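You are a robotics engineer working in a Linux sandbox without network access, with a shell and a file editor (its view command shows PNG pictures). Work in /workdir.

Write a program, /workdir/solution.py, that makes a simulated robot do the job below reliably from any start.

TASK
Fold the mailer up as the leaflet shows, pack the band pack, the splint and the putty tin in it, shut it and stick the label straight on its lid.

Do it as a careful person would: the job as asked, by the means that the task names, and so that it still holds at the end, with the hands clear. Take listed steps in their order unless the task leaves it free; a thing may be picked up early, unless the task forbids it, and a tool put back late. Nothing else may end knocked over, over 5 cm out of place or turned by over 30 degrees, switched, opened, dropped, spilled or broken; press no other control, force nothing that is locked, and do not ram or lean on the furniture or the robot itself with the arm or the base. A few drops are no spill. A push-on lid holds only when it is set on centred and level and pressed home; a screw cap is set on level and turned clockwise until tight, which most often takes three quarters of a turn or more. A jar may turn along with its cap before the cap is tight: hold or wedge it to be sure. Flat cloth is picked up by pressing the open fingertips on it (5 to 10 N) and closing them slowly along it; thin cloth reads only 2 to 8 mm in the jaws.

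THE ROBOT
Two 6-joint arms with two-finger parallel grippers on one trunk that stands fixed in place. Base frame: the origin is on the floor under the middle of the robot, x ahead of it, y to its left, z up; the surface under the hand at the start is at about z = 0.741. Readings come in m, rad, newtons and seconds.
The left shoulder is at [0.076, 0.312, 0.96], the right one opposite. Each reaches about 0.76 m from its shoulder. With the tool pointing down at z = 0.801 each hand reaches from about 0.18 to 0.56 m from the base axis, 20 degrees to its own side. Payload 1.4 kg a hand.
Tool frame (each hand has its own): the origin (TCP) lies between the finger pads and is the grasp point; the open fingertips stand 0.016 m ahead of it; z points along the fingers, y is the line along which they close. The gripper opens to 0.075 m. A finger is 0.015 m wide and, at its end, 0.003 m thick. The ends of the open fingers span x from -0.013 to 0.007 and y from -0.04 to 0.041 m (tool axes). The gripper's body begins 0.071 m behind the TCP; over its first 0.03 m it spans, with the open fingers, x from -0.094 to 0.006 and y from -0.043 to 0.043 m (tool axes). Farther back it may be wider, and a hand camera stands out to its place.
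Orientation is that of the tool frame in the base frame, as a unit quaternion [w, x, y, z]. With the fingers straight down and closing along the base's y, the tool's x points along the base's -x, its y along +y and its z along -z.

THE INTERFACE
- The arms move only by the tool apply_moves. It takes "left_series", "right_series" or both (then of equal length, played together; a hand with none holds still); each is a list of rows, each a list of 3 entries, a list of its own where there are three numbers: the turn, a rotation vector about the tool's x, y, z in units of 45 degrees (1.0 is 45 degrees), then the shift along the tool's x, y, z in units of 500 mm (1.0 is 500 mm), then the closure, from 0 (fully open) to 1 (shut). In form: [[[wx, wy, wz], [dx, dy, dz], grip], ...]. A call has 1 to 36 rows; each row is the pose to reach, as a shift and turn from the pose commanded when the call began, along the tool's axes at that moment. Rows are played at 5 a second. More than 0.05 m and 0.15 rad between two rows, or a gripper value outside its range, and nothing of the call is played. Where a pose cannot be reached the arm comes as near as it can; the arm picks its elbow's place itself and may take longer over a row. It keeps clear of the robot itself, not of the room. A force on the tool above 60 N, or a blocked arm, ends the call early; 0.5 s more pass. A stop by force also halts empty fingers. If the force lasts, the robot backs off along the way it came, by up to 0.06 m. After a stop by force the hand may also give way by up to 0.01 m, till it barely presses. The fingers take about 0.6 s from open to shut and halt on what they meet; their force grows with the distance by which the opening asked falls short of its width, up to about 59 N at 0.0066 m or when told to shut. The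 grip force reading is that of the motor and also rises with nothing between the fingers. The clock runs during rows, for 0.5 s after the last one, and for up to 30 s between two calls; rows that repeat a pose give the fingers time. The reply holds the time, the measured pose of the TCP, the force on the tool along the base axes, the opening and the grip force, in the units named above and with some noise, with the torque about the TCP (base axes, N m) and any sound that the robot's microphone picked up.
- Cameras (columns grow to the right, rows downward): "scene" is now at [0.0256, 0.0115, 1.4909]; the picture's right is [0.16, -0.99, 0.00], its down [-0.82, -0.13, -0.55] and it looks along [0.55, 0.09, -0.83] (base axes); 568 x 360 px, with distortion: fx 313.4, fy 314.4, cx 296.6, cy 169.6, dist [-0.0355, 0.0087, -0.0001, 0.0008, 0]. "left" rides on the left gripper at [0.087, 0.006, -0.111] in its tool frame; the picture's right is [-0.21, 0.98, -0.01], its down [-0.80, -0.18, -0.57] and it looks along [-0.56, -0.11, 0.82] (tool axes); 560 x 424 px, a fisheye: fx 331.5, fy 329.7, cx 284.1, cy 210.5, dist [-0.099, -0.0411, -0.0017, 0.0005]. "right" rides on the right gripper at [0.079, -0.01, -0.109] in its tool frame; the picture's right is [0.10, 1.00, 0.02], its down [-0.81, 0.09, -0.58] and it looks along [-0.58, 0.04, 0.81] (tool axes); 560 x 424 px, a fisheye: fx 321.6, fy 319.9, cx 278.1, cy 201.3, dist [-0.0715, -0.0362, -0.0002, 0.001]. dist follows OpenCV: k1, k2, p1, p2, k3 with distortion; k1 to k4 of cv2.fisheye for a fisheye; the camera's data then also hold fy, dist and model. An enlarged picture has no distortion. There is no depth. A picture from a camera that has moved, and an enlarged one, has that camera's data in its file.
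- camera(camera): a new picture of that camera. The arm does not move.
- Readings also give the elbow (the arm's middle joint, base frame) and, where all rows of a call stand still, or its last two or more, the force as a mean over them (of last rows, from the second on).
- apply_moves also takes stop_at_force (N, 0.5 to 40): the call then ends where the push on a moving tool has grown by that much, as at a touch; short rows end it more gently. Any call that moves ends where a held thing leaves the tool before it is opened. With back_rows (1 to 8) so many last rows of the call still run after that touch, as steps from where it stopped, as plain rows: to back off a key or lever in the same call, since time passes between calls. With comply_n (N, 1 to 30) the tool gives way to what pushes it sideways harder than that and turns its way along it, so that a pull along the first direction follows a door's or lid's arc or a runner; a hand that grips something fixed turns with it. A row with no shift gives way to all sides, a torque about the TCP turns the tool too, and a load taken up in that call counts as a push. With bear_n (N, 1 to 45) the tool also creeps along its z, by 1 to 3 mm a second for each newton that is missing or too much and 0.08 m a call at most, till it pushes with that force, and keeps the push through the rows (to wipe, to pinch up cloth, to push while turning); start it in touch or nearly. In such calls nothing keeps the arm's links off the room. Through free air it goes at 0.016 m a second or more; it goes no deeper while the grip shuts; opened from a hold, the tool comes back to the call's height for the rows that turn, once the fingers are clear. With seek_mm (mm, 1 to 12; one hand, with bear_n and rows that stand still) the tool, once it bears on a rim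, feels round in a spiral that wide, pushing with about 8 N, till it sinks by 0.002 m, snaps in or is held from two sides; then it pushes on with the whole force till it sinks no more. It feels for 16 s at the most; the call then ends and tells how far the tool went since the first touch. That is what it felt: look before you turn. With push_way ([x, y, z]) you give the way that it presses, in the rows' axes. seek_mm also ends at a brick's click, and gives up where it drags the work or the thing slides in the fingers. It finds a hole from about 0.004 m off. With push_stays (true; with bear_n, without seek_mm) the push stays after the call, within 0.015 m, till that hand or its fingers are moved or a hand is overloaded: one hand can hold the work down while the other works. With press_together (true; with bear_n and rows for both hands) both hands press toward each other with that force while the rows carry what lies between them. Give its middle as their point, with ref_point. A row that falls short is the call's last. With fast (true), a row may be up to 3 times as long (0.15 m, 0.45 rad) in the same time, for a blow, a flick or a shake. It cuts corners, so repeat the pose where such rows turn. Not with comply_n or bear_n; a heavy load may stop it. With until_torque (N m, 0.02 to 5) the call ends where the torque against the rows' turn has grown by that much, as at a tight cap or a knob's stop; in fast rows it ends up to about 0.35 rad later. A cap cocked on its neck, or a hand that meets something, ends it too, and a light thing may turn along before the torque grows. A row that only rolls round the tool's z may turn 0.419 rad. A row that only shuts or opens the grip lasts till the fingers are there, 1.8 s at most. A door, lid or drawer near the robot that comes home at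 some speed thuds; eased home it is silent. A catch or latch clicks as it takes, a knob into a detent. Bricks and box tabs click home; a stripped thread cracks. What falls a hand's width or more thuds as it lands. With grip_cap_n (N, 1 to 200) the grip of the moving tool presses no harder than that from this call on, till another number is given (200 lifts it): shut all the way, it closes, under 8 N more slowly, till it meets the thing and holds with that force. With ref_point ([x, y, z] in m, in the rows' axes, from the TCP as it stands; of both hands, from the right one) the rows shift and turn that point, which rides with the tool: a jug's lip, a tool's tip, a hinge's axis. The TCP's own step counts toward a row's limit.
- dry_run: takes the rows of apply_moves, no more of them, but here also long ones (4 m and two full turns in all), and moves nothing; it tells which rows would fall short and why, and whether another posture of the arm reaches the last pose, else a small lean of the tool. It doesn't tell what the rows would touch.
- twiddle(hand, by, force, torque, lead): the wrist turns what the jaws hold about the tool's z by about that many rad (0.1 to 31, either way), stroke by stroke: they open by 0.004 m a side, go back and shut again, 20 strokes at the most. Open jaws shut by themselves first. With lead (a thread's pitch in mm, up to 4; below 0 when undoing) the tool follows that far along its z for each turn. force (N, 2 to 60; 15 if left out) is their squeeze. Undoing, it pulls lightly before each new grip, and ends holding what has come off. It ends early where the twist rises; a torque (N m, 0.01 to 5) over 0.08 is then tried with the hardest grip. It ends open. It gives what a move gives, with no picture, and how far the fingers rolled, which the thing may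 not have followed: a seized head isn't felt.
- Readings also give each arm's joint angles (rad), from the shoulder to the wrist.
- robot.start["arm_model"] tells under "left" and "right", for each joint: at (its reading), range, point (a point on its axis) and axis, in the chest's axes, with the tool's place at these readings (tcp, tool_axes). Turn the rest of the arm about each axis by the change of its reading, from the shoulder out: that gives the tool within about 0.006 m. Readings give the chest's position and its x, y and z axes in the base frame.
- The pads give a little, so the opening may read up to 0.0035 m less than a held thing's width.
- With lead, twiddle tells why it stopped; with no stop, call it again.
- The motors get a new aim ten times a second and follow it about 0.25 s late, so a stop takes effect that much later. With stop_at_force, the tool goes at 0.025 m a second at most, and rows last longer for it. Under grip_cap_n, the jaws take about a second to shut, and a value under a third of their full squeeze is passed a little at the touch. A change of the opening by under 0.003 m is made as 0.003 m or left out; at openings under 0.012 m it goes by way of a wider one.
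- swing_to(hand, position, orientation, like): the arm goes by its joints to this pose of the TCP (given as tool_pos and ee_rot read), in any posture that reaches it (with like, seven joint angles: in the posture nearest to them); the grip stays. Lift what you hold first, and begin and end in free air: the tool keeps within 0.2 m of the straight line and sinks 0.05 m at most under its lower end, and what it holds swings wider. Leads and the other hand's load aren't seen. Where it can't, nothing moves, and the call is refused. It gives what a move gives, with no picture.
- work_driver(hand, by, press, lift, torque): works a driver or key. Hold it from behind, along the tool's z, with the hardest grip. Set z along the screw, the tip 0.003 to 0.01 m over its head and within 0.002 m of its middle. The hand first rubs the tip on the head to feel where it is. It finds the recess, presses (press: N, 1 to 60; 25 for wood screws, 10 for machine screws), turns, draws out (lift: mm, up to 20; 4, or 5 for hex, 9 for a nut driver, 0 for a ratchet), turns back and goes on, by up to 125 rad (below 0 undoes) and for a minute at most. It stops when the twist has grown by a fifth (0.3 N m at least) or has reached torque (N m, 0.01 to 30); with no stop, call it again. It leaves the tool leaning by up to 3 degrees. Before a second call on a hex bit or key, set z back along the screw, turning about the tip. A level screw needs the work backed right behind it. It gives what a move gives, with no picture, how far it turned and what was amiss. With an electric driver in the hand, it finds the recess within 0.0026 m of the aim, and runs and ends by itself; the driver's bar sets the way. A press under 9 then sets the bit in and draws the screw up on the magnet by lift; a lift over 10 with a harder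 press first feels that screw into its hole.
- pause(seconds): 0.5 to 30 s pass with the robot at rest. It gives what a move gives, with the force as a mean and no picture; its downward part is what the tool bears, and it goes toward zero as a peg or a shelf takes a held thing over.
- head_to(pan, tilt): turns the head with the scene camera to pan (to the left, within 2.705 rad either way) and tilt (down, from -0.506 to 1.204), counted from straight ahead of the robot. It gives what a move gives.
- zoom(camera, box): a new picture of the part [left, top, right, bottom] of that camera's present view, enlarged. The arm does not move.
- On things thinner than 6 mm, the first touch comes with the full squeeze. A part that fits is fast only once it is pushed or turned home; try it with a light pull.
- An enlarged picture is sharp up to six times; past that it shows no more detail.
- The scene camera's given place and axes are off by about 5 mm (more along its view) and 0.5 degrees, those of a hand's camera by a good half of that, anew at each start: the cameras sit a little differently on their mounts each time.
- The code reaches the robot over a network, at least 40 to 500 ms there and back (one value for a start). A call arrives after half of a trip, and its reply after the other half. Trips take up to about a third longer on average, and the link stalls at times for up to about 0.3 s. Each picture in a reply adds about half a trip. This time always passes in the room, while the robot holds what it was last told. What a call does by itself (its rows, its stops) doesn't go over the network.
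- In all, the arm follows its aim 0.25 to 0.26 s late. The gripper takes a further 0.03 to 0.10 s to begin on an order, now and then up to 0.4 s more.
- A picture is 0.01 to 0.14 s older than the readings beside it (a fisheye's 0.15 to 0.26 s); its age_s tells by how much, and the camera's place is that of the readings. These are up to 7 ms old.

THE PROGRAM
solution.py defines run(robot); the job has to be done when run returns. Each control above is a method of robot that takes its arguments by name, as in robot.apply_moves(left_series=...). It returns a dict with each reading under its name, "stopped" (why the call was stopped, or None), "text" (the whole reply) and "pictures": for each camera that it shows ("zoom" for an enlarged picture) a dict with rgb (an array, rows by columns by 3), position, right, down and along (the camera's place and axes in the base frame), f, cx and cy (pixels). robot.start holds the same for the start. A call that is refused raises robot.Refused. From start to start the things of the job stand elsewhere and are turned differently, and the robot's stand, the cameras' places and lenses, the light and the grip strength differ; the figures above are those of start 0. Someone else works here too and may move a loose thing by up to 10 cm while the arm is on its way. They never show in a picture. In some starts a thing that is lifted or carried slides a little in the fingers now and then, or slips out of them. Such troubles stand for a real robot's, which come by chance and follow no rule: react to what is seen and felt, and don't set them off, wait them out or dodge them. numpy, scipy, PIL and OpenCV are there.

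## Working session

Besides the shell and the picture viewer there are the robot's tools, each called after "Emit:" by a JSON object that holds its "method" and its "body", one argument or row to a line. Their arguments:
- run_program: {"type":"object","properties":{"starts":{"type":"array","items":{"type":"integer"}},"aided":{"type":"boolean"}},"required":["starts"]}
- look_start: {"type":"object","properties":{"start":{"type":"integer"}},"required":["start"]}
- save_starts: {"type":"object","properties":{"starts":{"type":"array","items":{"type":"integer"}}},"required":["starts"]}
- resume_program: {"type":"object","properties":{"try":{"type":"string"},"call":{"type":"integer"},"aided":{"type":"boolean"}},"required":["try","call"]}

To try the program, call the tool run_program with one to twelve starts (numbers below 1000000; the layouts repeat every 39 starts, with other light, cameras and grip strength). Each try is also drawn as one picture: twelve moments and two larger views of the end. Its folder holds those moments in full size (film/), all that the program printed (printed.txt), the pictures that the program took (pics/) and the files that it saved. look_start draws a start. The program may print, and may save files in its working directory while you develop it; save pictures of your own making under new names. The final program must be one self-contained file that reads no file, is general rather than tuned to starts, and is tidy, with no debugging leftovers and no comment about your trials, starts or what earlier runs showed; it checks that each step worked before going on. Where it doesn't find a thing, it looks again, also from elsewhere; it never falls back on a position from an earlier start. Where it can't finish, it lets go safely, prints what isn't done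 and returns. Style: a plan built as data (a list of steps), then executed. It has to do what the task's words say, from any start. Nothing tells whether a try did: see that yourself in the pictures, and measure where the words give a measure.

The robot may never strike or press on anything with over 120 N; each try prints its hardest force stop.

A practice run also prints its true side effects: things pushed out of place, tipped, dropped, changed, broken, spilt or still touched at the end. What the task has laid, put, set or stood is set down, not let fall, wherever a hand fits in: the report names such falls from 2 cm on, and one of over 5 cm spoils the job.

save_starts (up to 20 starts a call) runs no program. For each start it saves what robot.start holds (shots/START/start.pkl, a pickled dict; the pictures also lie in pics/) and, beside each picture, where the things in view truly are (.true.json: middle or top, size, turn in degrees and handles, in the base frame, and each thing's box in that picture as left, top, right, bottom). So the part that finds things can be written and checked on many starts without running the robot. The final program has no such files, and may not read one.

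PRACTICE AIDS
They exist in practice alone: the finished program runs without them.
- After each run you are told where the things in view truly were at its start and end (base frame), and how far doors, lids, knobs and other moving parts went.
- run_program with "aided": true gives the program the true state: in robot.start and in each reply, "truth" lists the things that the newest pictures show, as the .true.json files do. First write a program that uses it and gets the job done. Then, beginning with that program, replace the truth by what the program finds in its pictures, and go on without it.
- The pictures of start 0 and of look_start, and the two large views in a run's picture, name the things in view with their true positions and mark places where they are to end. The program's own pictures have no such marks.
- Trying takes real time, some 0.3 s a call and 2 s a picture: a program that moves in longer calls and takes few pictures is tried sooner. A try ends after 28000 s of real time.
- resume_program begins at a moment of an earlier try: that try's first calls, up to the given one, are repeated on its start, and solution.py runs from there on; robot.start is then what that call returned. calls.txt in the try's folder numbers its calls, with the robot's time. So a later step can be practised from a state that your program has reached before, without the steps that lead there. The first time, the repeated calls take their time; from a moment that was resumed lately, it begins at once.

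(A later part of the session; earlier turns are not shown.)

```bash
cd /workdir && cat src/work.py
```

```text
# ---------------------------------------------------------------- working on the mailer

ROUGH_TABLE_HEIGHT = 0.741
BRACE = np.array([0.52, 0.52, 0])
PARKED = {hand: pose(axes(-EZ, -EX), (0.27, -0.45 * SIDE[hand], 1.0)) for hand in HANDS}


@dataclass
class Stroke:
    """Stops with the tool poses chosen for them."""

    hand: str
    stops: list
    poses: np.ndarray
    cost: float = 0.0

    def __getitem__(self, part):
        return Stroke(self.hand, self.stops[part], self.poses[part])


class Bench:
    """The robot together with what is known of the things on the table."""

    def __init__(self, rig):
        self.rig, self.arms, self.eyes = rig, rig.arms, Eyes(rig)
        self.mailer = level(0.4, 0, ROUGH_TABLE_HEIGHT, 0)
        self.seen = {name: 0.0 for name in PANELS}  # the creases as they were last measured
        self.angles = dict(self.seen)  # and as they should be by now
        self.edge = self.table_hue = self.label = None
        self.things, self.items = {}, {}  # points to keep clear of; the things to pack
        self.holds, self.clamps = {}, set()
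        self.achieved = set()  # what was heard or checked and is not looked at again
        self.passed, self.attempts = set(), Counter()  # of the plan's steps
        self.random = np.random.default_rng(0)
        self.whim = np.zeros((3, 3))  # a liking for other postures, after a failure

    def inland(self, points):
        """How far points are behind the table's near edge."""
        return points[..., 0] - self.edge[0] - self.edge[1] * points[..., 1]

    def put(self, name, item):
        self.items[name], self.things[name] = item, box_points(item.place, item.size)

    def shift(self, mailer):
        """Takes note of a new pose of the mailer, and of what is packed in it."""
        for name in self.achieved & set(ITEMS):
            self.put(name, replace(self.items[name], place=mailer @ inverse(self.mailer) @ self.items[name].place))
        self.mailer = mailer

    def rehearse(self, action, mailer, items=()):
        """Whether an action gets as far as its first move, with the mailer at a pose and only these loose things about."""
        def plan(hand, *choices):
            stroke = Bench.plan(trial, hand, *choices)
            trial.room(hand).route(PARKED[hand], stroke.poses[0], stroke.stops[0].closure, self.random)
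            return stroke

        def halt(*_):
            raise StopIteration

        trial = copy.copy(self)
        trial.mailer, trial.plan, trial.travel = mailer, plan, halt
        trial.things = {name: cloud for name, cloud in self.things.items() if name in items or name not in ITEMS}
        try:
            action(trial, 0)
        except Trouble:
            return False
        except StopIteration:
            pass
        return True

    def locked_creases(self):
        """The creases that are not measured: of what still lies flat, is locked or is hidden under the lid."""
        def flat(name):
            return not name or not self.angles[name] and not self.seen[name] and flat(PANELS[name][0])

        known = {name: self.angles[name] for name in PANELS if flat(name) or name in LID_PANELS[1:] and self.angles["lid"] > LOWERED}
        for hand in HANDS:
            if f"{hand} side" in self.achieved:
                known.update(zip(side_panels(hand), (89.6, 80, 99, 89.5, 89.5)))
        if {"left side", "right side"} <= self.achieved:
            known.update(front=89, back=90)
        return known

    def room(self, hand, angles=None, without=(), other=None):
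        """The room for a hand, with the other arm where it is, or at the given poses and closure."""
        points = [apply(self.mailer, raised_points({**self.angles, **(angles or {})}, without))]
        points += [cloud for name, cloud in self.things.items() if name not in without]
        arm = self.arms[OTHER[hand]]
        return Room(self.arms[hand], self.mailer[2, 3], np.vstack(points),
                    whole_arm(arm.hand, *(other or ([arm.at, arm.aim], arm.closure))))

    def plan(self, hand, *choices):
        """The best of several lists of stops, as a stroke. The other arm is taken to be out of the way."""
        found, trouble, other = [], None, (PARKED[OTHER[hand]], 1.0)
        for stops in choices:
            stops = [replace(stop, costs=stop.costs + np.sum(stop.poses[:, :3, :3] * self.whim, (1, 2))) for stop in stops]
            try:
                found.append((*plan_stroke(self.mailer, stops, (self.room(hand, stop.angles, stop.without, other)
                                                                for stop in stops)), stops))
            except Trouble as error:
                trouble = error
        if not found:
            raise trouble
        poses, cost, stops = min(found, key=lambda entry: entry[1])
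        return Stroke(hand, stops, poses, cost)

    def plan_either(self, stops_for):
        """The stroke of the hand that makes it more easily."""
        found = []
        for hand in HANDS:
            with contextlib.suppress(Trouble):
                found.append(self.plan(hand, stops_for(hand)))
        if not found:
            raise Trouble("neither hand has reach and room for the stroke")
        return min(found, key=lambda stroke: stroke.cost)

    def travel(self, hand, goal, closure=1.0):
        """Takes a hand through free air to a pose."""
        self.let_go(hand)
        arm = self.arms[hand]
        if arm.astray:
            self.rig.come_to_rest(hand)
        joints = self.room(hand).route(arm.aim, goal, min(closure, arm.closure), self.random)
        if not self.rig.follow(hand, joints, closure):
            raise Trouble(f"the {hand} hand was stopped on its way")

    def begin(self, stroke):
        """Travels to a stroke's first stop and gives the rest of it."""
        self.travel(stroke.hand, stroke.poses[0], stroke.stops[0].closure)
        return stroke[1:]

    def pushed(self, stroke, extra=0.0):
        return [pushing(stroke.hand, T, self.mailer[:3, :3] @ stop.force + extra, stop.at)
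                for stop, T in zip(stroke.stops, stroke.poses)]

    def play(self, *strokes, extra=0.0):
        """Plays a stroke, or two together; a hand that holds the mailer braces against the push."""
        paths = {stroke.hand: [(T, stop.closure) for stop, T in zip(stroke.stops, self.pushed(stroke, extra))]
                 for stroke in strokes}
        stops = strokes[0].stops
        for hand, (T, force) in self.holds.items():
            paths[hand] = [pushing(hand, T, force - self.mailer[:3, :3] @ (BRACE * stop.force)) for stop in stops]
        if not self.rig.move(paths, [stop.speed for stop in stops]):
            raise Trouble("a hand was stopped in its stroke")

    def short_of(self, stroke):
        return apply(stroke.poses[-1], TIP) - apply(self.arms[stroke.hand].at, TIP)

    def settle(self, stroke, most=4.0, repeats=3):
        """At a stroke's last stop, pushes on harder or softer (by so many newtons at most) till the tips are there."""
        way, extra = unit(np.diff(apply(stroke.poses[-2:], TIP), axis=0)[0]), 0.0
        for _ in range(repeats):
            lag = self.short_of(stroke) @ way
            if abs(lag) > MM:
                extra = np.clip(extra + 220 * lag, -most / 2, most)
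                self.play(stroke[-1:], extra=extra * way)
        return extra * way

    def home_in(self, hand, goal, within=0.8 * MM):
        """In free air, makes up for what the tool falls short of a pose."""
        arm = self.arms[hand]
        for _ in range(3):
            lag = apply(goal, TIP) - apply(arm.at, TIP)
            if not within < np.linalg.norm(lag) < 0.012:
                break
            self.rig.move({hand: [pose(None, 0.7 * lag) @ arm.aim]})

    def tip(self, hand):
        """Where the fingertips are in the mailer's frame, in mm."""
        return apply(inverse(self.mailer) @ self.arms[hand].at, TIP) / MM

    def holding_pose(self, hand, stop, strokes, press):
        """The best of a stop's poses for a hand that has to leave room for these strokes."""
        stops = [stop for stroke in strokes for stop in stroke.stops]
        poses = np.vstack([[*stroke.poses, *self.pushed(stroke)] for stroke in strokes])
        room = self.room(hand, without=stop.without, other=(poses, min(stop.closure for stop in stops)))
        swept = [raised_points({**self.angles, **passed.angles}, stop.without) for passed in stops]
        room.points = np.vstack([room.points, apply(self.mailer, np.vstack(swept))])
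        room.points = room.points[np.unique((room.points / 0.01).round(), axis=0, return_index=True)[1]]
        brace = -BRACE * max((stop.force for stop in stops), key=lambda force: math.hypot(*force[:2]))
        return plan_stroke(self.mailer, [replace(stop, force=brace - press * EZ)], [room])[0][0]

    def bear_down(self, hand, T, press):
        force = -press * EZ * 0.165 / max(0.165, gap(T, pushing(hand, T, -press * EZ))[0])
        for force in np.outer((1, 0.8, 0.6), force):
            self.holds[hand] = T, force
            if self.rig.move({hand: [pushing(hand, T, force * share) for share in (0, 0.2, 0.45, 0.7, 1)]},
                             [0.07, 0.1, 0.16, 0.16, 0.16]):
                return
        raise Trouble(f"the {hand} hand cannot hold the mailer down")

    def pinning(self, spots, *strokes, press=16, height=3):
        """A pose for the hand that these strokes leave free, with its shut tips on the mailer at one of the spots."""
        hand = OTHER[strokes[0].hand]
        spots = [spot for spot in spots if self.inland(apply(self.mailer, np.array([*spot, 0]) * MM)) > 0.022]
        if not spots:
            raise Trouble("the mailer has no table under it where it is to be held down")
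        like = near(2, self.mailer[:3, :3].T @ (0.15, 0.25 * SIDE[hand], -1), 45)
        return self.holding_pose(hand, either([touch((*spot, height), EZ, like) for spot in spots]), strokes, press)

    def hold(self, spots, *strokes, press=16, height=3):
        """Pins the mailer down for these strokes."""
        hand, T = OTHER[strokes[0].hand], self.pinning(spots, *strokes, press=press, height=height)
        self.travel(hand, pose(None, 0.02 * EZ) @ T)
        self.bear_down(hand, T, press)

    @contextlib.contextmanager
    def pinch(self, stroke):
        """Takes a panel between the fingers at a stroke's first stop, for as long as the rest of it is played."""
        self.clamp(stroke.hand, stroke.poses[0], 0, stroke.stops[0].closure)
        del self.holds[stroke.hand]
        yield stroke[1:]
        self.holds[stroke.hand] = stroke.poses[-1], np.zeros(3)
        self.let_go(stroke.hand)

    def clamp(self, hand, T, press, closure=closure_for(44)):
        """Holds the mailer by a panel."""
        self.travel(hand, T @ DRAWN_BACK, closure)
        self.rig.move({hand: [T]})
        self.home_in(hand, T, 2 * MM)
        self.rig.grip(hand, 1)
        self.clamps.add(hand)
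        self.bear_down(hand, T, press)

    def let_go(self, hand):
        if hand in self.holds:
            T, force = self.arms[hand].at, self.holds.pop(hand)[1]
            lift = pose(None, 0.022 * EZ)
            away = [lift @ T]
            if hand in self.clamps:
                self.clamps.remove(hand)
                away = [(goal, closure_for(44)) for goal in (T, T, T, T @ DRAWN_BACK, lift @ T @ DRAWN_BACK)]
            self.rig.move({hand: [pushing(hand, T, force * share) for share in (0.7, 0.45, 0.2, 0)] + away}, 0.16)

    def step_back(self):
        """Takes both hands out of the head camera's way."""
        for hand in sorted(HANDS, key=lambda hand: hand in self.holds):
            if gap(self.arms[hand].aim, PARKED[hand])[0] > 0.01:
                self.travel(hand, PARKED[hand])

    @contextlib.contextmanager
    def trying(self, what):
        """Parks the hands after a piece of work, however it went."""
        try:
            yield
            self.step_back()
        except Trouble as trouble:
            print(f"Could not {what}: {trouble}.")
            self.recover()

    def recover(self):
        """After trouble: takes the force off both hands, opens them a little, draws them back and parks them."""
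        self.holds, self.clamps = {}, set()
        for _ in range(3):
            with contextlib.suppress(Trouble):
                for hand, arm in self.arms.items():
                    if gap(arm.at, PARKED[hand])[0] > 0.03:
                        self.rig.come_to_rest(hand)
                        arm.load, loose = 0.0, closure_for(min(75, arm.opening / MM + 14 * (arm.opening > 1.5 * MM)))
                        self.rig.release(hand, loose)
                        ways = arm.at @ pose(None, self.random.normal(0, 0.015, (40, 3))) @ DRAWN_BACK
                        ways = pose(None, 0.015 * EZ) @ ways
                        self.rig.move({hand: [ways[np.argmax(self.room(hand).clearance(ways, loose))]]})
                return self.step_back()


def on_panel(name, x, y, angles, off=0, **more):
    """A stop with the fingertips on a panel's outside, at a place of the flat blank (mm), or so far off it."""
    place = folded(angles)[name]
    return touch(apply(place, np.array([x, y, -off]) * MM) / MM, -place[:3, 2], angles=angles, **more)


FINGER_EDGES = np.array([(x, side * (2.5 + 0.37 * back), 16 - back) for back in range(0, 50, 4)
                         for x in (7, -9 - 1.27 * back) for side in (-1, 1)]) * MM


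def behind(name, x, y, angles, like, off=0, **more):
    """A stop with shut fingers laid on a panel's outside, their tips over a place of the flat blank (mm)."""
    place, outline = folded(angles)[name], PANELS[name][3]
    costs = like(TURNS)
    turns = place[:3, :3].T @ TURNS[np.isfinite(costs)]
    flat = pose(turns, np.array([x, y, 0]) * MM - turns @ TIP)
    points = apply(flat, FINGER_EDGES)
    over = np.all((points[..., :2] > outline.min(0)[:2]) & (points[..., :2] < outline.max(0)[:2]), -1)
    depth = np.where(over, points[..., 2], 0).max(1)
    flat[:, 2, 3] -= depth + off * MM
    return Stop(place @ flat, costs[np.isfinite(costs)] + ((points[..., 2].max(1) + depth) / 0.03) ** 2, angles, **more)


def astride(name, x, y, angles, bends, ways, **more):
    """A stop with a finger on each face of a panel and the tips at a place of the flat blank (mm).

    bends: what the panel's own crease may be, the best first; ways: where the tool may point, in degrees from the blank's x.
    """
    ways = np.asarray(ways, float) * DEG
    turns = np.array([axes(z, s * np.cross(EZ, z)) for s in (1, -1) for z in rot(np.outer(ways, EZ)) @ EX])
    flat = pose(turns, np.array([x, y, 1.5]) * MM - turns @ TIP)
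    poses = np.vstack([folded({**angles, name: bend})[name] @ flat for bend in bends])
    costs = np.repeat(((np.array(bends) - bends[0]) / 25) ** 2, len(flat))
    return Stop(poses, costs, angles, grasps=np.tile(np.arange(len(flat)), len(bends)), **{"without": (name,), **more})
```

```bash
cd /workdir && cat src/motion.py
```

```text
# ---------------------------------------------------------------- keeping clear

FULL_OPENING = 75 * MM
DRAWN_BACK = pose(None, -0.055 * EZ)


def arm_balls(hand, q):
    """Balls that cover an arm from its upper arm to its wrist: centres and radii."""
    _, points, lines = forward(hand, q)
    shoulder, elbow, knuckle, wrist = (points[..., j, :] for j in (1, 2, 3, 4))
    crook = elbow + 0.055 * unit(np.cross(knuckle - elbow, lines[..., 2, :]))
    centres = [wrist - 0.01 * lines[..., 4, :], wrist - 0.07 * lines[..., 4, :], knuckle]
    centres += [knuckle + (crook - knuckle) * s for s in (0.25, 0.5, 0.75, 1)] + [elbow, (shoulder + 2 * elbow) / 3]
    return np.stack(centres, -2), np.array([44, 46, 54, 40, 40, 45, 50, 58, 52]) * MM


def gripper_balls(T, closure):
    half = (1 - closure) * FULL_OPENING / 2 / MM
    balls = [(-44, 0, -115, 40), (86, 0, -122, 20), (50, 0, -122, 12), (15, 0, -122, 12)]
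    for s in (-1, 1):
        balls += [(x, s * max(20, half + 10), -70, 33) for x in (-15, -72)]
        balls += [(-20, s * half, -32, 28), (-3, s * half, 2, 14)]
    balls = np.array(balls) * MM
    return apply(T, balls[:, :3]), balls[:, 3]


def whole_arm(hand, T, closure):
    """Balls for an arm and its gripper at one or more poses, in one list."""
    T = np.reshape(T, (-1, 4, 4))
    (a, ra), (b, rb) = arm_balls(hand, solve_arm(hand, T)[0]), gripper_balls(T, closure)
    return np.concatenate([a, b], 1).reshape(-1, 3), np.tile(np.concatenate([ra, rb]), len(T))


def from_gripper(x, y, z, closure):
    """Roughly how far points in the tool's frame are from the gripper, all in mm."""
    half = (1 - closure) * FULL_OPENING / 2 / MM
    out, ahead, wide = np.abs(y) - half, z - 16, np.abs(x + 44) - 51
    finger = np.maximum.reduce([-out, out - 27, 0.94 * (out - 2.5) + 0.35 * ahead, wide, ahead, -66 - z,
                                0.79 * ahead - 0.61 * (x + 7)])
    plate = np.maximum.reduce([wide, np.abs(y) - 43, np.abs(z + 76) - 14])
    motor = np.maximum(np.sqrt((x + 47) ** 2 + y ** 2) - 34, np.abs(z + 120) - 35)
    camera = np.sqrt((x - np.clip(x, -20, 86)) ** 2 + y ** 2 + (z + 122) ** 2) - np.clip(x / 4, 8, 20)
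    return np.minimum.reduce([finger, plate, motor, camera]), np.sqrt(x ** 2 + out ** 2 + ahead ** 2)


def nearest(centres, radii, points, reach=0.0):
    """For each set of balls, its least distance from points (or from balls with the radii in reach)."""
    flat, points = centres.reshape(-1, 3).astype(np.float32), points.astype(np.float32)
    squares = (flat ** 2).sum(1)[:, None] - 2 * flat @ points.T + (points ** 2).sum(1)
    least = (np.sqrt(np.maximum(squares, 0)) - np.float32(reach)).min(1)
    return (least.reshape(centres.shape[:2]) - radii).min(1)


class Room:
    """What one arm has to keep clear of: the table, points of things, the other arm and the robot's trunk."""

    def __init__(self, arm, table, points, other):
        self.arm, self.hand, self.load, self.table, self.points, self.other = arm, arm.hand, arm.load, table, points, other

    def from_other_arm(self, T, closure):
        (arm, arm_radii), (tool, tool_radii) = arm_balls(self.hand, solve_arm(self.hand, T)[0]), gripper_balls(T, closure)
        return nearest(np.concatenate([arm, tool], 1), np.concatenate([arm_radii, tool_radii]), *self.other)

    def from_robot(self, T, closure):
        """The least gap to the other arm and the trunk. The robot guards its trunk by the poses that it reads."""
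        q = self.arm.read_joints(T)
        parts = np.concatenate([apply(forward(self.hand, q)[0], np.array([(-44, 0, -85), (86, 0, -122)]) * MM),
                                arm_balls(self.hand, q)[0][:, [0, 2, 3, 4]]], 1)
        trunk = np.maximum(parts[..., 0] - (0.225, 0.182, 0.185, 0.205, 0.2, 0.195), parts[..., 2] - 0.96).min(1)
        return np.minimum(self.from_other_arm(T, closure), trunk) - self.arm.wariness

    def clearance(self, T, closure, touching=False):
        """The least gap at each pose. A touching tool is forgiven what is close to its fingertips."""
        arm, arm_radii = arm_balls(self.hand, solve_arm(self.hand, T)[0])
        half = (1 - closure) * FULL_OPENING / 2 / MM
        corners = [(x, s * y, z) for x in (7, -95) for s in (-1, 1) for y, z in ((half + 27, -50), (43, -66))]
        corners += [(104, 0, -118), (90, 0, -104)] + ([] if touching else [(0, -half, 17), (0, half, 17)])
        gaps = np.minimum(apply(T, np.array(corners) * MM)[..., 2].min(1), (arm[..., 2] - arm_radii).min(1))
        gaps -= self.table + CARD
        gaps = np.minimum(gaps, self.from_robot(T, closure))
        left = np.flatnonzero(gaps > -0.02) if len(self.points) else []
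        for first in range(0, len(left), 100):
            some = left[first:first + 100]
            back = inverse(T[some]).astype(np.float32) / np.float32(MM)
            x, y, z = np.moveaxis(back[:, :3, :3] @ self.points.T.astype(np.float32) + back[:, :3, 3:], 1, 0)
            away, from_tips = from_gripper(x, y, z, closure)
            if touching:
                away += np.maximum(0, 16 - 0.3 * from_tips)
            gaps[some] = np.minimum.reduce([gaps[some], away.min(1) * MM + self.arm.leeway * touching,
                                            nearest(arm[some, :6], arm_radii[:6], self.points)])
        if self.load and len(self.points) and not touching:
            gaps = np.minimum(gaps, nearest(T[:, None, :3, 3], self.load, self.points))
        return gaps

    def route(self, start, goal, closure, random):
        """Joint vectors of a free way between two poses."""
        ends = np.array([start, goal])
        end_joints, end_gaps = solve_arm(self.hand, ends)[0], self.clearance(ends, closure)
        weights = np.array([0.4, 0.4, 0.3, 0.2, 0.2, 0.12])

        def free(a, b, margin):
            q = np.linspace(a, b, 3 + int(np.linalg.norm((b - a) * weights) / 0.012))
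            off_ends = np.linalg.norm((q[:, None] - end_joints) * weights, axis=2)
            wanted = np.minimum(margin, (end_gaps - 0.002 + 0.08 * off_ends).min(1))
            return np.all(self.clearance(forward(self.hand, q)[0], closure) >= wanted)

        if free(*end_joints, 0.015):
            return end_joints
        for count, spread, margin in ((60, 0.05, 0.015), (200, 0.09, 0.015), (300, 0.04, 0.008), (400, 0.1, 0.004)):
            shares = np.clip(random.uniform(-0.5, 1.5, (count, 1)), 0, 1)
            T = forward(self.hand, end_joints[0] + shares * (end_joints[1] - end_joints[0]))[0]
            T[:, :3, 3] += (random.normal(0, 0.5, (count, 3)) + random.uniform(0, 2.5, (count, 1)) * EZ
                            - random.uniform(0, 1.5, (count, 1)) * T[:, :3, 2]) * spread
            T[:, :3, :3] = T[:, :3, :3] @ rot(random.normal(0, 2 * spread, (count, 3)))
            q, room = solve_arm(self.hand, T)
            nodes = np.vstack([end_joints, q[(room > 0.05) & (self.clearance(T, closure) > margin)]])
            lengths = np.linalg.norm((nodes[:, None] - nodes) * weights, axis=2) + 0.01
            lengths[0, 1] = lengths[1, 0] = 0
            tried = set()
            for _ in range(150):
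                before = dijkstra(lengths, indices=1, return_predecessors=True)[1]
                if before[0] < 0:
                    break
                way = [0]
                while way[-1] != 1:
                    way.append(before[way[-1]])
                for a, b in zip(way, way[1:]):
                    if (a, b) not in tried and not free(nodes[a], nodes[b], margin):
                        lengths[a, b] = lengths[b, a] = 0
                        for node in {a, b} - {0, 1}:
                            lengths[node] *= 1.15
                            lengths[:, node] *= 1.15
                        break
                    tried.add((a, b))
                else:
                    return nodes[way]
        raise Trouble(f"the {self.hand} hand has no free way")


def _turns():
    """Tool orientations spread over all that point down or sideways."""
    turns = []
    for tilt, count in ((0, 1), (12, 8), (24, 12), (35, 16), (45, 24), (54, 24), (66, 24), (78, 24), (90, 24)):
        for lean in np.arange(count) * 2 * math.pi / count:
            tip_over = rot(tilt * DEG * np.array([math.cos(lean), math.sin(lean), 0]))
            turns += [tip_over @ rot(EZ * heading * DEG) @ axes(-EZ, EX) for heading in range(0, 360, 15)]
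    return np.array(turns)


TURNS = _turns()


@dataclass
class Stop:
    """A station of a stroke: the tool poses that would do there, in the work's frame, and what each costs."""

    poses: np.ndarray
    costs: np.ndarray
    angles: dict = field(default_factory=dict)  # the mailer's creases by then
    force: tuple = (0, 0, 0)  # to push with
    at: tuple = TIP  # the point of the tool that pushes
    without: tuple = ()  # what may be brushed
    closure: float = 1.0
    speed: float = 0.07  # of the way to it
    grasps: np.ndarray = None  # for each pose, the number of its grasp: that stays the same from stop to stop
    draws_back: bool = False  # whether the open fingers have to come or go along their own line here
    swing: float = 42  # how far the tool may turn on the way to it


def closure_for(opening):
    return 1 - opening * MM / FULL_OPENING


def touch(point, normal=None, like=None, finger=None, turns=TURNS, **more):
    """A stop with the fingertips at a point (mm), lying on a surface with this normal.

    like gives each orientation a cost. Of open fingers, the one that lies toward finger is meant.
    """
    costs = like(turns) if like else np.zeros(len(turns))
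    turns, costs = turns[np.isfinite(costs)], costs[np.isfinite(costs)]
    place, thickness = np.asarray(point) * MM - turns @ TIP, 2.5 * MM
    if finger is not None:
        thickness /= 2
        half = (1 - more["closure"]) * FULL_OPENING / 2 + thickness
        place -= turns[:, :, 1] * (half * np.sign(turns[:, :, 1] @ finger))[:, None]
    if normal is not None:
        place += np.outer(np.abs(normal @ turns) @ [8 * MM, thickness, 0], normal)
    return Stop(pose(turns, place), costs, **more)


def either(stops, dislike=1.0):
    """One stop with the poses of several; the earlier ones are liked better."""
    return replace(stops[0], grasps=None, poses=np.vstack([stop.poses for stop in stops]),
                   costs=np.concatenate([stop.costs + dislike * k for k, stop in enumerate(stops)]))


def pinching(stops):
    return [replace(stop, draws_back=k in (0, len(stops) - 1)) for k, stop in enumerate(stops)]


def near(axis, way, degrees, both_ways=False):
    """A liking for orientations with a tool axis (0, 1, 2) along a way, or either way; none beyond so many degrees."""
    def cost(turns):
        cosine = turns[:, :, axis] @ unit(way)
        off = np.arccos(np.clip(np.abs(cosine) if both_ways else cosine, -1, 1)) / (degrees * DEG)
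        return np.where(off < 1, off ** 2, np.inf)
    return cost


def both(*likings):
    return lambda turns: sum(liking(turns) for liking in likings)


def plan_stroke(frame, stops, rooms):
    """A pose for each stop, such that the arm stays in reach, keeps clear and turns little; with their cost."""
    trail, total, last, last_grasps = [], None, None, None
    for stop, room in zip(stops, rooms):
        T = frame @ stop.poses
        q, reach = solve_arm(room.hand, T)
        cost = stop.costs + 0.1 * q[:, 4] ** 4 + 6 * np.minimum(0, SIDE[room.hand] * T[:, 1, 2]) ** 2
        if np.any(stop.force):
            pushed = pushing(room.hand, T, frame[:3, :3] @ stop.force, stop.at)
            reach = np.minimum(reach, solve_arm(room.hand, pushed)[1])
            cost += (gap(T, pushed)[0] / 0.12) ** 2
        cost += np.where(reach > 0.04, (np.maximum(0, 0.3 - reach) / 0.2) ** 2, np.inf)
        kept = np.flatnonzero(np.isfinite(cost))
        before = np.zeros(len(kept), int)
        if last is not None and len(kept):
            cosine = (T[kept, :3, :3].reshape(-1, 9) @ last.reshape(-1, 9).T - 1) / 2
            ways = np.where(cosine > math.cos(stop.swing * DEG), 8 * (1 - cosine) * (42 / stop.swing) ** 2 + total, np.inf)
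            if stop.grasps is not None and last_grasps is not None:
                ways[stop.grasps[kept, None] != last_grasps] = np.inf
            cost[kept] += ways.min(1)
            before, kept = ways.argmin(1)[np.isfinite(cost[kept])], kept[np.isfinite(cost[kept])]
        gaps = room.clearance(T[kept], stop.closure, touching=True) if len(kept) else np.zeros(0)
        if stop.draws_back and len(kept):
            gaps = np.minimum(gaps, room.clearance(T[kept] @ DRAWN_BACK, closure_for(44), touching=True))
        if np.any(stop.force) and len(kept):
            gaps = np.minimum(gaps, room.from_robot(pushed[kept], stop.closure))
        cost = cost[kept] + (np.maximum(0, 0.014 - gaps) / 0.006) ** 2
        best = [k for k in np.argsort(cost)[:500] if gaps[k] > 0]
        if not best:
            lack = "no room" if len(kept) else "no reach"
            raise Trouble(f"the {room.hand} hand has {lack} at stop {len(trail)} of its stroke")
        total, chosen = cost[best], kept[best]
        last, last_grasps = T[chosen, :3, :3], None if stop.grasps is None else stop.grasps[chosen]
        trail.append((T[chosen], before[best]))
    poses, k = [], 0
    for T, before in reversed(trail):
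        poses.append(T[k])
        k = before[k]
    return np.array(poses[::-1]), float(total[0])


# ---------------------------------------------------------------- moving

class Arm:
    """One arm: what it was told, what it reads, and how its true pose differs from the read one."""

    # wrist zeros, turn and shift of the base, sag of four joints, play of two, turn and shift of the camera
    USUAL = np.array([0] * 9 + [0.0005, 0.0002, 0.0005, 0.0003, 0.0025, 0.0015] + [0] * 6, float)
    SPREAD = np.array([0.04] * 3 + [0.011] * 3 + [0.009] * 3 + [0.0003, 0.0003, 0.002, 0.001, 0.0015, 0.001]
                      + [0.005] * 3 + [0.003] * 3)

    def __init__(self, hand, start):
        self.hand = hand
        self.errors = self.USUAL
        self.load = 0.0  # radius of what it carries
        self.wariness = 0.0  # a wider berth for the robot itself, after it has balked
        self.leeway = 0.0  # and a narrower one for things, where the room was too tight
        self.astray = False  # whether it fell short of what it was last told
        self.update(start)
        self.closure = float(np.clip(1 - self.opening / FULL_OPENING, 0, 1))
        self.told = self.sent = self.read
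        self.trend = np.zeros(6)
        self.mount = inverse(self.read) @ View(start["pictures"][hand]).given

    def update(self, reply):
        self.read = read_pose(reply, self.hand)
        self.opening = reply[self.hand + "_opening"]
        self.force = np.array(reply[self.hand + "_contact_force"])

    def send(self, read):
        """The pose to send for a wanted reading: each joint is led by as much as its friction holds it back."""
        before, q = solve_arm(self.hand, np.array([self.told, read]))[0]
        self.trend = np.clip(self.trend + (q - before) / 0.004, -1, 1)
        led = forward(self.hand, q + JOINT_LAG * self.trend)[0]
        self.told, self.sent = read, blend(self.sent, led, 1 / max(1, *np.divide(gap(self.sent, led), (0.049, 0.147))))
        return self.sent

    @staticmethod
    def _bend(torques, errors):
        bend = np.zeros_like(torques)
        bend[..., 3:] += errors[:3]
        bend[..., 1:5] += errors[9:13] * torques[..., 1:5]
        bend[..., 3:5] += errors[13:15] * np.tanh(torques[..., 3:5] / 0.1)
        return bend

    def _base(self, errors):
        return pose(None, errors[6:9]) @ about(ARM_BASE[self.hand], errors[3:6])

    def true_at(self, q, torques, errors):
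        return self._base(errors) @ forward(self.hand, q + self._bend(torques, errors))[0]

    def to_true(self, read):
        q = solve_arm(self.hand, read)[0]
        return self.true_at(q, gravity_torques(self.hand, q), self.errors)

    def read_joints(self, true):
        q = solve_arm(self.hand, inverse(self._base(self.errors)) @ true)[0]
        return np.clip(q - self._bend(gravity_torques(self.hand, q), self.errors), JOINT_LOW + 0.02, JOINT_HIGH - 0.02)

    def to_read(self, true):
        return forward(self.hand, self.read_joints(true))[0]

    def camera_mount(self, errors=None):
        errors = self.errors if errors is None else errors
        return self.mount @ pose(rot(errors[15:18]), errors[18:21])

    @property
    def at(self):
        return self.to_true(self.read)

    @property
    def aim(self):
        return self.to_true(self.told)


class Rig:
    """The robot, moved by true poses of its tools."""

    def __init__(self, robot):
        self.robot = robot
        self.arms = {hand: Arm(hand, robot.start) for hand in HANDS}
        self.reply = robot.start
        self.heard = ""

    def note(self, reply):
        self.reply = reply
        self.heard += reply["text"]
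        for arm in self.arms.values():
            arm.update(reply)
        return reply

    def wait(self, seconds=0.5):
        self.note(self.robot.pause(seconds=seconds))

    def come_to_rest(self, hand):
        """After a stop, makes the commanded pose known again: it becomes the one that is read."""
        arm, read = self.arms[hand], self.arms[hand].read
        with contextlib.suppress(self.robot.Refused):
            self.note(self.robot.swing_to(hand=hand, position=read[:3, 3].tolist(), orientation=quaternion(read),
                                          like=reading_from_joints(hand, solve_arm(hand, read)[0])))
        arm.told, arm.sent, arm.astray = read, read, False

    def move(self, paths, speed=0.1, **options):
        """Plays paths of equal length together: {hand: [pose or (pose, closure), ...]}."""
        return self.play(self.rows_along({hand: [(self.arms[hand].to_read(goal[0]), goal[1]) if isinstance(goal, tuple)
                                                 else (self.arms[hand].to_read(goal), None) for goal in path]
                                          for hand, path in paths.items()}, speed), **options)

    def rows_along(self, paths, speed):
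        rows = {hand: [] for hand in paths}
        last = {hand: (self.arms[hand].told, self.arms[hand].closure) for hand in paths}
        for goals, pace in zip(zip(*paths.values()), np.broadcast_to(speed, len(next(iter(paths.values()))))):
            goals = {hand: (T, last[hand][1] if closure is None else closure) for hand, (T, closure) in zip(paths, goals)}
            gaps = np.array([gap(last[hand][0], goals[hand][0]) for hand in paths])
            count = max(1, math.ceil(5 * np.max(gaps / [pace, 0.5]) - 0.05))
            shares = np.arange(1, count + 1) / count
            for hand in paths:
                (A, a), (B, b) = last[hand], goals[hand]
                rows[hand] += zip(blend(A, B, shares), a + (b - a) * shares)
            last = goals
        return rows

    def follow(self, hand, joints, closure):
        """Goes through joint vectors as briskly as rows allow; the fingers move half way."""
        q = np.vstack([np.linspace(a, b, 200) for a, b in zip(joints, joints[1:])])
        T = forward(hand, q)[0]
        shifts, turns = gap(T[:-1], T[1:])
        rows = np.cumsum(np.maximum(shifts / 0.033, turns / 0.105))
        count = max(1, math.ceil(rows[-1]))
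        chosen = np.searchsorted(rows, rows[-1] * np.arange(1, count + 1) / count - 1e-9) + 1
        closures = [self.arms[hand].closure] * (count // 2) + [closure] * count
        return self.play({hand: list(zip(self.arms[hand].to_read(T[chosen]), closures))})

    def play(self, rows, slips=4, **options):
        """Plays rows of read poses and closures; tells whether all were played to the full.

        Card that only brushes both fingers stops the robot like a lost thing: so many such slips are passed over.
        """
        total = len(next(iter(rows.values())))
        size = math.ceil(total / math.ceil(total / 36))
        for first in range(0, total, size):
            series, before = {}, {hand: dict(vars(self.arms[hand])) for hand in rows}
            for hand, steps in rows.items():
                arm, steps = self.arms[hand], steps[first:first + size]
                moves = inverse(arm.sent) @ np.array([arm.send(T) for T, _ in steps])
                series[hand + "_series"] = [[(rotvec(T[:3, :3]) / (45 * DEG)).tolist(), (T[:3, 3] / 0.5).tolist(),
                                             float(np.clip(closure, 0, 1))] for T, (_, closure) in zip(moves, steps)]
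                arm.closure = steps[-1][1]
            try:
                reply = self.note(self.robot.apply_moves(**series, **options))
            except self.robot.Refused as refusal:
                for hand in rows:
                    vars(self.arms[hand]).update(before[hand])
                raise Trouble(f"a move was refused: {refusal}") from refusal
            for hand in rows:
                self.arms[hand].astray |= f"{hand} hand out of reach" in reply["text"]
            shortfalls = np.array(re.findall(r"short by (\S+) m and (\S+) rad", reply["text"]), float).reshape(-1, 2)
            if not reply["stopped"] and np.all(shortfalls < (0.008, 0.04)):
                continue
            for arm in self.arms.values():
                arm.wariness += 0.008 * bool(re.search("would meet|near the", reply["text"]) and arm.wariness < 0.02)
            wanted = {hand: [(arm.told, arm.closure)] for hand, arm in self.arms.items()}
            slipped = re.search(r"row (\d+).*left the tool", reply["text"])
            for hand in HANDS if slipped else rows:
                if reply["stopped"] or self.arms[hand].astray:
                    self.come_to_rest(hand)
            if not (slipped and slips):
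                return False
            rest = {hand: steps[min(first + int(slipped[1]), total) - 1:] for hand, steps in rows.items()}
            wanted.update({hand: steps[:1] for hand, steps in rest.items()})
            return self.play(self.rows_along(wanted, 0.16), slips - 1) and self.play(rest, slips - 1, **options)
        return True

    def grip(self, hand, closure, **options):
        return self.play({hand: [(self.arms[hand].told, closure)] * 2}, **options)

    def release(self, hand, closure):
        """Opens the fingers and only then lifts the cap on their force, as they are slow to begin."""
        self.grip(hand, closure)
        self.grip(hand, closure, grip_cap_n=200)
```

```bash
cd /workdir && cat src/plan.py; grep -h "robot's body\|itself" runs/1[4-6]*/log.txt | sed 's/.*s\] *//' | sed 's/[0-9.]\+/N/g' | sort | uniq -c | sort -rn | head; grep -l "robot's body" runs/*/log.txt | tr '\n' ' '
```

```text
# ---------------------------------------------------------------- the plan

@dataclass
class Step:
    what: str
    action: Callable  # takes the bench and the number of earlier attempts
    measure: Callable  # takes the bench and tells how far the step has got
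    goal: float = 0.5
    kept: float = 0.5  # what will do once it is done, or has been tried three times
    stand: Stand = None
    tries: int = 5
    rehearsal: Callable = None  # what has to be possible at the stand, if not the action itself


def crease(name):
    return lambda bench: bench.angles[name]


def edge_height(bench, hand):
    """About how far (mm) the edge of a side wall stands off the table."""
    return (130 * bench.angles[f"{hand} outer"] + 40 * rolled(bench.angles, hand)) * DEG


def ear_height(bench):
    """An ear is wanted as a handle till the back wall is up."""
    return 90 if bench.angles["back"] > 33 else max(map(bench.angles.get, BACK_EARS))


def wing_flatness(bench, hand):
    """A wing has to stay flat till its side is locked."""
    return 0 if f"{hand} side" in bench.achieved else -bench.angles[f"{hand} wing"]


def achieved(what):
    return lambda bench: what in bench.achieved


AS_IT_LIES = Stand()
OPEN = Stand(0.395)
CLEAR_BEHIND = replace(OPEN, hidden=((-70, 240, 120), (70, 240, 120)))
BY_THE_SIDE = {hand: Stand(0.41, ((SIDE[hand] * 250, 0, 50),)) for hand in HANDS}
TRAY = Stand(0.41)
ASKEW = {hand: replace(TRAY, yaw=-90 - SIDE[hand] * 14) for hand in HANDS}

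PLAN = [
    Step("find the things", survey, achieved("survey")),
    *[Step(f"gauge the {hand} hand", partial(calibrate, hand=hand), achieved(f"{hand} hand")) for hand in HANDS],
    Step("prise up an ear", prise_ear, ear_height, 10, 8, AS_IT_LIES),
    Step("raise the ear as a handle", raise_ear, ear_height, 30, 24, AS_IT_LIES),
    Step("crease the front wall", partial(crease_wall, wall="front", spots=((50, -86), (75, -86), (25, -86))), crease("front"), 7, 6, OPEN),
    Step("lift the front wall", partial(raise_front, over=137), crease("front"), 68, 50, OPEN),
    Step("lift the lid", lift_back, crease("back"), 36, 33, CLEAR_BEHIND),
    Step("stand the back wall up", raise_back, crease("back"), 82, 68, OPEN),
    Step("stand the front wall up", partial(raise_front, over=161), crease("front"), 83, 72, OPEN),
    *[Step(f"turn in the {ear}", partial(fold_ear, ear=ear), crease(ear), 65, 45, OPEN)
      for ear in ("left back ear", "left front ear", "right back ear", "right front ear")],
    *[step for hand in HANDS for step in (
        Step(f"crease the {hand} side", partial(crease_wall, wall=f"{hand} outer", spots=((152, -30), (156, -48), (156, -10))),
             partial(edge_height, hand=hand), 12, 8, TRAY),
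        Step(f"raise the {hand} side", partial(raise_side, hand=hand), crease(f"{hand} outer"), 36, 25, BY_THE_SIDE[hand]))],
    *[step for hand in HANDS for step in (
        Step(f"flatten the {hand} wing", partial(flatten_wing, hand=hand), partial(wing_flatness, hand=hand), -7, -11, ASKEW[hand]),
        Step(f"lock the {hand} side", partial(lock_side, hand=hand), achieved(f"{hand} side"), stand=TRAY, tries=7))],
    *[Step(f"pack the {name}", partial(pack, name=name), achieved(name), stand=TRAY, tries=9,
           rehearsal=partial(have_in_view, name=name)) for name in ITEMS],
    Step("bend the lid's wings", bend_wings, lambda bench: min(bench.angles[f"{hand} wing"] for hand in HANDS), 35, 25, TRAY),
    Step("bend the tuck flap", bend_tuck, crease("tuck"), 37, 30, TRAY),
    Step("fold the tuck flap", fold_tuck, crease("tuck"), 58, 50, TRAY),
    *[Step(f"fold the {hand} wing", partial(fold_wing, hand=hand), crease(f"{hand} wing"), 81, 78, TRAY) for hand in HANDS],
    Step("shut the lid", shut_lid, crease("lid"), 61, 61, TRAY),
    Step("press the lid home", press_lid, crease("lid"), 86, 61, AS_IT_LIES),
    Step("stick the label on", stick_label, achieved("label"), tries=4),
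    Step("see that the lid has stayed shut", press_lid, crease("lid"), 86, 86, AS_IT_LIES),
]


def perform(bench, step, attempt):
    """One attempt at a step, and a look at what came of it."""
    bench.whim = bench.random.normal(0, 0.3 * min(attempt // 2, 2), (3, 3))
    for arm in bench.arms.values():
        arm.wariness *= attempt % 2
        arm.leeway = min(attempt, 4) * 1.5 * MM
    with bench.trying(step.what):
        if step.stand:
            bring_to(bench, attempt, step.stand, step.rehearsal or step.action)
        step.action(bench, attempt)
    if step.stand:
        with contextlib.suppress(Trouble):
            find_mailer(bench)


def execute(bench, plan):
    """Always works on the first step that is not done; gives the steps that are left."""
    while True:
        left = [step for step in plan if step.measure(bench) < (step.kept if step.what in bench.passed else step.goal)]
        bench.passed |= {step.what for step in plan[:plan.index(left[0]) if left else None]}
        if not left or bench.attempts[left[0].what] >= left[0].tries:
            return left
        step = left[0]
        (bench.passed.add if bench.attempts[step.what] == 2 else bench.passed.discard)(step.what)
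        perform(bench, step, bench.attempts[step.what])
        bench.attempts[step.what] += 1


def run(robot):
    bench = Bench(Rig(robot))
    left = execute(bench, PLAN)
    bench.recover()
    print("Not done: " + "; ".join(step.what for step in left) if left else "Done.")
      9 left hand out of reach, approached as far as the arm can: row N (row N: the arm would meet the robot's body; short by N m and N rad) 
      1 stopped in row N (left hand): the arm was blocked (arm near the robot's body); the commanded pose is now the measured one  begin>travel>follow
      1 right hand out of reach, approached as far as the arm can: row N (row N: the arm would meet the robot's body; short by N m and N rad) raise_back>hold>bear_down
      1 right hand out of reach, approached as far as the arm can: row N (row N: the arm would meet the robot's body; short by N m and N rad) 
      1 left hand out of reach, approached as far as the arm can: row N (row N: the arm would meet the robot's body; short by N m and N rad) trying>recover>release>grip
runs/065_start12/log.txt runs/073_start12/log.txt runs/076_start12/log.txt runs/081_start12/log.txt runs/083_start12/log.txt runs/084_start12/log.txt runs/086_start12/log.txt runs/103_start12/log.txt runs/114_start12/log.txt runs/114_start20/log.txt runs/120_start40/log.txt runs/120_start59/log.txt runs/120_start62/log.txt runs/120_start66/log.txt runs/150_start286/log.txt runs/154_start326/log.txt runs/154_start329/log.txt runs/166_start331/log.txt 
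```

```bash
cd /workdir && cat tmp/col3.out | tail; cat p.sh; sed -n 1,200p exp/dev.py | grep -n "def \|^[A-Z]* =" | head -50; grep -n "^51[0-6]\b\|#51[0-6]\b" runs/166_start331/calls.txt | cut -c1-400
```

```text
cd /workdir; (echo "import sys;sys.path[:0]=['tools','.']"; echo "from fsn import *"; echo "S.log=lambda *a:0"; cat) > tmp/t.py; python3 tmp/t.py
7:def log(*a):
9:def print(*a): log('PRINT',*a)
15:def take_truth(r):
21:def callers(n=7): return '>'.join(f.name for f in traceback.extract_stack()[-n-2:-2] if f.name[0] not in '_<' and f.name not in('play','move','note','execute','perform'))
22:def wrapped(owner,name):
23:    def deco(f):
26:        def _new(*a,**k): return f(old,*a,**k)
30:def _(old,self,r,camera):
32:def _moved(r):
40:def _(old,self,r):
45:def true_mailer():
47:def pstr(T): return f"{T[:3,3]*1000} {yaw_of(T)/DEG:.0f}"
48:def estr(T,t,period=360): return f"err{(T[:2,3]-t['centre'][:2])*1000} {wrap(yaw_of(T)/DEG-t['yaw'],period):.1f}" if t else ''
49:def astr(b):
59:def _(old,*a):
63:def _(old,b):
68:def _(old,b):
71:def _(old,b,n):
78:def _(old,b):
80:def snapshot(b):
85:def _(old,b,step,attempt):
89:def _(old,self,*a):
92:def resumed(robot,blob):
98:def state(b,tag,*hands):
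105:def _(old,self,*sts,**k):
112:def shot(b,p=(0,0,30),w=.16): b.eyes.close_up(apply(b.mailer,np.array(p)*MM),w,w*.7)
113:def why(b,hand,stop):
126:def _(old,self,hand,*choices):
133:def _(old,self,start,goal,closure,random):
138:def _(old,view,mailer):
145:    def _(old,b,frames,n=_n):
149:    def _(old,b,name,*a,n=_n):
152:def _(old,b,action,mailer,items=()):
153:    def act(*a):
158:def _(old,b,plan):
167:def _(old,self,mailer,guesses,turns):
173:def hand_shot(b,hand,tag,**k):
177:def _(old,b,st):
182:def _(old,b,hand,*a):
186:def _(old,*a):
190:def _(old,*a):
193:def _(old,b):
198:def _(old,b,*sts,**k):
510:510 1246.7 s zoom
511:511 1247.3 s zoom
512:512 1252.5 s apply_moves
513:513 1253.8 s pause
514:514 1254.2 s camera
515:515 1256.1 s apply_moves
516:516 1257.2 s swing_to
```

```bash
cd /workdir && sh p.sh <<'E'
for k in (0,1,3):
    b=rsnap('166_start331','pack the putty tin',k)
    print(b.arms['left'].wariness,b.items[TIN].place[:3,3])
    s=plan_carrying(b,TIN,seats(b,TIN),7,92)
    a=b.arms[s.hand]
    for T in s.poses[:2]:
        q=a.read_joints(T[None]);R=forward(s.hand,q)[0][0]
        print(s.hand,(R[:3,3]*1e3).round(),'z',R[:3,2].round(2)*100,'x',R[:3,0].round(2)*100,'y',R[:3,1]*100,'q',q*100)
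        print((apply(R,np.array([(-44, 0, -85), (86, 0, -122),(-44,70,-70),(-44,-70,-70),(-94,0,-70),(0,40,0),(0,-40,0)]) * MM)*1e3).tolist().__class__,(apply(R,np.array([(-44, 0, -85), (86, 0, -122),(-44,70,-70),(-44,-70,-70),(-94,0,-70),(0,40,0),(0,-40,0)]) * MM)*1e3).astype(int).tolist(),(arm_balls(s.hand,q)[0][0,[0,2,3,4]]*1e3).astype(int).tolist())
E
grep -B3 "robot's body" runs/150_start286/log.txt runs/154_start326/log.txt runs/154_start329/log.txt | cut -c1-200; ls tmp/*trunk* tools/*trunk* exp/*trunk* exp/*body* tmp/*body* 2>/dev/null
```

```text
0.0 [0 0 1]
left [227 328 813] z [-17 51 -84] x [16 -83 -53] y [-97 -23 6] q [[-11 3 98 82 -51 -196]]
<class 'list'> [[234, 320, 908], [261, 194, 870], [163, 312, 899], [299, 344, 891], [223, 370, 922], [188, 318, 815], [265, 336, 810]] [[257, 278, 974], [267, 277, 1048], [231, 281, 1102], [196, 285, 1155]]
left [227 328 753] z [-17 51 -84] x [16 -83 -53] y [-97 -23 6] q [[-11 28 106 49 -51 -196]]
<class 'list'> [[233, 320, 848], [261, 194, 810], [163, 312, 839], [299, 344, 831], [223, 370, 862], [187, 318, 755], [265, 336, 750]] [[257, 278, 914], [266, 277, 988], [250, 279, 1050], [234, 281, 1113]]
0.0 [0 0 1]
left [227 328 813] z [-17 51 -84] x [16 -83 -53] y [-97 -22 6] q [[-11 2 98 82 -51 -196]]
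<class 'list'> [[234, 320, 908], [261, 194, 870], [163, 312, 899], [299, 344, 891], [223, 370, 922], [188, 318, 815], [265, 336, 810]] [[257, 278, 974], [266, 277, 1048], [231, 281, 1102], [195, 285, 1155]]
left [227 328 753] z [-17 51 -84] x [16 -83 -53] y [-97 -22 6] q [[-11 28 106 49 -51 -196]]
<class 'list'> [[233, 320, 848], [260, 194, 810], [163, 312, 839], [299, 344, 831], [223, 370, 862], [187, 318, 755], [265, 336, 750]] [[257, 278, 914], [266, 277, 988], [250, 279, 1050], [234, 281, 1113]]
0.0 [0 0 1]
left [227 328 813] z [-17 51 -84] x [17 -83 -53] y [-97 -23 6] q [[-11 3 98 82 -51 -197]]
<class 'list'> [[234, 320, 908], [262, 194, 870], [163, 312, 899], [299, 344, 891], [223, 370, 922], [188, 318, 815], [265, 336, 810]] [[258, 278, 974], [267, 277, 1048], [231, 281, 1102], [196, 285, 1155]]
left [227 328 753] z [-17 51 -84] x [17 -83 -53] y [-97 -23 6] q [[-11 29 106 49 -51 -197]]
<class 'list'> [[234, 320, 848], [262, 194, 810], [163, 312, 839], [299, 344, 831], [223, 370, 862], [187, 318, 755], [265, 337, 750]] [[257, 278, 914], [267, 277, 988], [250, 279, 1050], [234, 281, 1113]]
runs/150_start286/log.txt-   not at [382 70 753] -98 left hand has no room at stop 1 of its stroke 
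runs/150_start286/log.txt-  DRAG 3 to [376 100 753] -90, got to [376 100 753] -90
runs/150_start286/log.txt-  SEEN [580s] [376 99 753] -90 err[-7 5] 0.1 c[96] 0s | F=84 B=76 lid=-4 Lbe=-4 Ri=8
runs/150_start286/log.txt:   >> [593s]  right hand out of reach, approached as far as the arm can: row 10 (row 10: the arm would meet the robot's body; short by 0.01 m and 0.035 rad) raise_back>hold>b
--
runs/154_start326/log.txt-  ITEM splint [392 -16 746] 0 err[8 5] 0.3 size[66 39 17] [68 41 19] tilt 0 in [55 4 3] 91
runs/154_start326/log.txt-  SEEN [1169s] [388 40 743] -91 err[5 6] 0.3 c[96] 0s | Lw=-3
runs/154_start326/log.txt-STEP [1169s #463] pack the putty tin (0) cpu 86
runs/154_start326/log.txt:   >> [1180s]  left hand out of reach, approached as far as the arm can: row 2 (row 2: the arm would meet the robot's body; short by 0.005 m and 0.0 rad) 
--
runs/154_start329/log.txt-STEP [797s #344] lock the left side (0) cpu 73
runs/154_start329/log.txt-  SEEN [829s] [394 39 743] -91 err[-1 3] 0.9 c[94] 4s | F=92 B=86 Lfe=90 Lbe=85 Lo=49 Li=30 Rfe=90 Rbe=85 Ro=46(!42) Ri=28
runs/154_start329/log.txt-   [852s] 10/10 lag[2 2 -0]: l tip[-102 21 18] z[-0 6 -6] F[-3 -5 6] o9 r tip[51 -9 -1] z[-2 5 -8] F[-2 0 18] o0  Li=112 Lt=68 Lo=90
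runs/154_start329/log.txt:   >> [862s]  right hand out of reach, approached as far as the arm can: row 3 (row 3: the arm would meet the robot's body; short by 0.003 m and 0.017 rad) 
exp/body.py
tmp/body.pkl
```

```bash
cd /workdir && cat exp/body.py; python3 -c "
import pickle;d=pickle.load(open('tmp/body.pkl','rb'));print(type(d),len(d));print(d[0] if isinstance(d,list) else list(d)[:3])" | cut -c1-600; cat r.sh; cat tmp/col3.out
```

```text
def run(robot):
    rig=Rig(robot);rng=np.random.default_rng(1);out=[]
    for hand in HANDS:
        arm=rig.arms[hand];room=Room(hand,.74,np.zeros((0,3)),whole_arm(OTHER[hand],PARKED[OTHER[hand]],1.))
        for h in HANDS: rig.follow(h,solve_arm(h,np.array([rig.arms[h].aim,PARKED[h]]))[0],1.)
        n=0
        while n<170:
            R=TURNS[rng.integers(len(TURNS))];y=-SIDE[hand]*rng.uniform(-.12,.4);z=rng.uniform(.75,.88);c=float(rng.integers(2))
            if R[0,2]<-.2 or SIDE[hand]*R[1,2]<-.3: continue
            xs=np.arange(.46,.1,-.002);T=pose(np.tile(R,(len(xs),1,1)),np.c_[xs,xs*0+y,xs*0+z]);g=room.from_robot(T,c);k=np.argmax(g<0)
            if k<25 or k+15>=len(xs) or solve_arm(hand,T[k-25:k+15])[1].min()<.05: continue
            q=solve_arm(hand,np.array([arm.sent,T[k-25]]))[0];way=list(forward(hand,np.linspace(*q,6)[1:])[0])+[T[k+15]]
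            rows=[[(rotvec(M[:3,:3])/(45*DEG)).tolist(),(M[:3,3]/.5).tolist(),c] for M in inverse(arm.sent)@np.array(way)]
            try: t=robot.dry_run(**{hand+'_series':rows})['text']
            except robot.Refused as e: t='REF '+str(e)
            out.append((hand,T[k+15],c,t));n+=1
    pickle.dump(out,open('body.pkl','wb'))
<class 'list'> 147
(0.05, 'right', array([[-1.83697020e-16, -2.07911691e-01,  9.78147601e-01,
         3.98000000e-01],
       [-1.00000000e+00,  3.81927580e-17, -1.79682799e-16,
         1.02117867e-01],
       [ 0.00000000e+00, -9.78147601e-01, -2.07911691e-01,
         7.54127738e-01],
       [ 0.00000000e+00,  0.00000000e+00,  0.00000000e+00,
         1.00000000e+00]]), 0.0, [array([0.31485745, 0.14611787, 0.77180023]), array([0.23717186, 0.15079396, 0.79734965]), array([0.27866599, 0.01611787, 0.77949296])])
# sh r.sh RUN CALL EXP : builds a resuming solution.py
cd /workdir; sh b.sh $3; python3 tools/res.py $1 $2 >> solution.py; python3 -m py_compile solution.py
```

```bash
cd /workdir && cat > exp/body.py <<'E'
def run(robot):
    rig=Rig(robot);rng=np.random.default_rng(1);out=[]
    for hand in HANDS:
      for c in (0.,1.):
        arm=rig.arms[hand];arm.errors=arm.errors*0;room=Room(arm,.74,np.zeros((0,3)),whole_arm(OTHER[hand],PARKED[OTHER[hand]],1.))
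        for h in HANDS: rig.follow(h,solve_arm(h,np.array([rig.arms[h].aim,PARKED[h]]))[0],c)
        rig.grip(hand,c)
        n=0
        while n<(130 if c==0 else 60):
            R=TURNS[rng.integers(len(TURNS))];y=-SIDE[hand]*rng.uniform(-.05,.52);z=rng.uniform(.745,.83)
            if R[2,2]>-.55: continue
            xs=np.arange(.46,.06,-.002);T=pose(np.tile(R,(len(xs),1,1)),np.c_[xs,xs*0+y,xs*0+z]);g=room.from_robot(T,c);k=np.argmax(g<0)
            if k<25 or k+12>=len(xs) or solve_arm(hand,T[k-25:k+12])[1].min()<.05: continue
            q=solve_arm(hand,np.array([arm.sent,T[k-25]]))[0];way=list(forward(hand,np.linspace(*q,6)[1:])[0])+[T[k+12]]
            rows=[[(rotvec(M[:3,:3])/(45*DEG)).tolist(),(M[:3,3]/.5).tolist(),c] for M in inverse(arm.sent)@np.array(way)]
            try: t=robot.dry_run(**{hand+'_series':rows})['text']
            except robot.Refused as e: t='REF '+str(e)
            out.append((hand,T[k+12],c,t));n+=1
    pickle.dump(out,open('body.pkl','wb'))
E
sh b.sh body; cat tmp/col3.out
```

```text
(no output)
```

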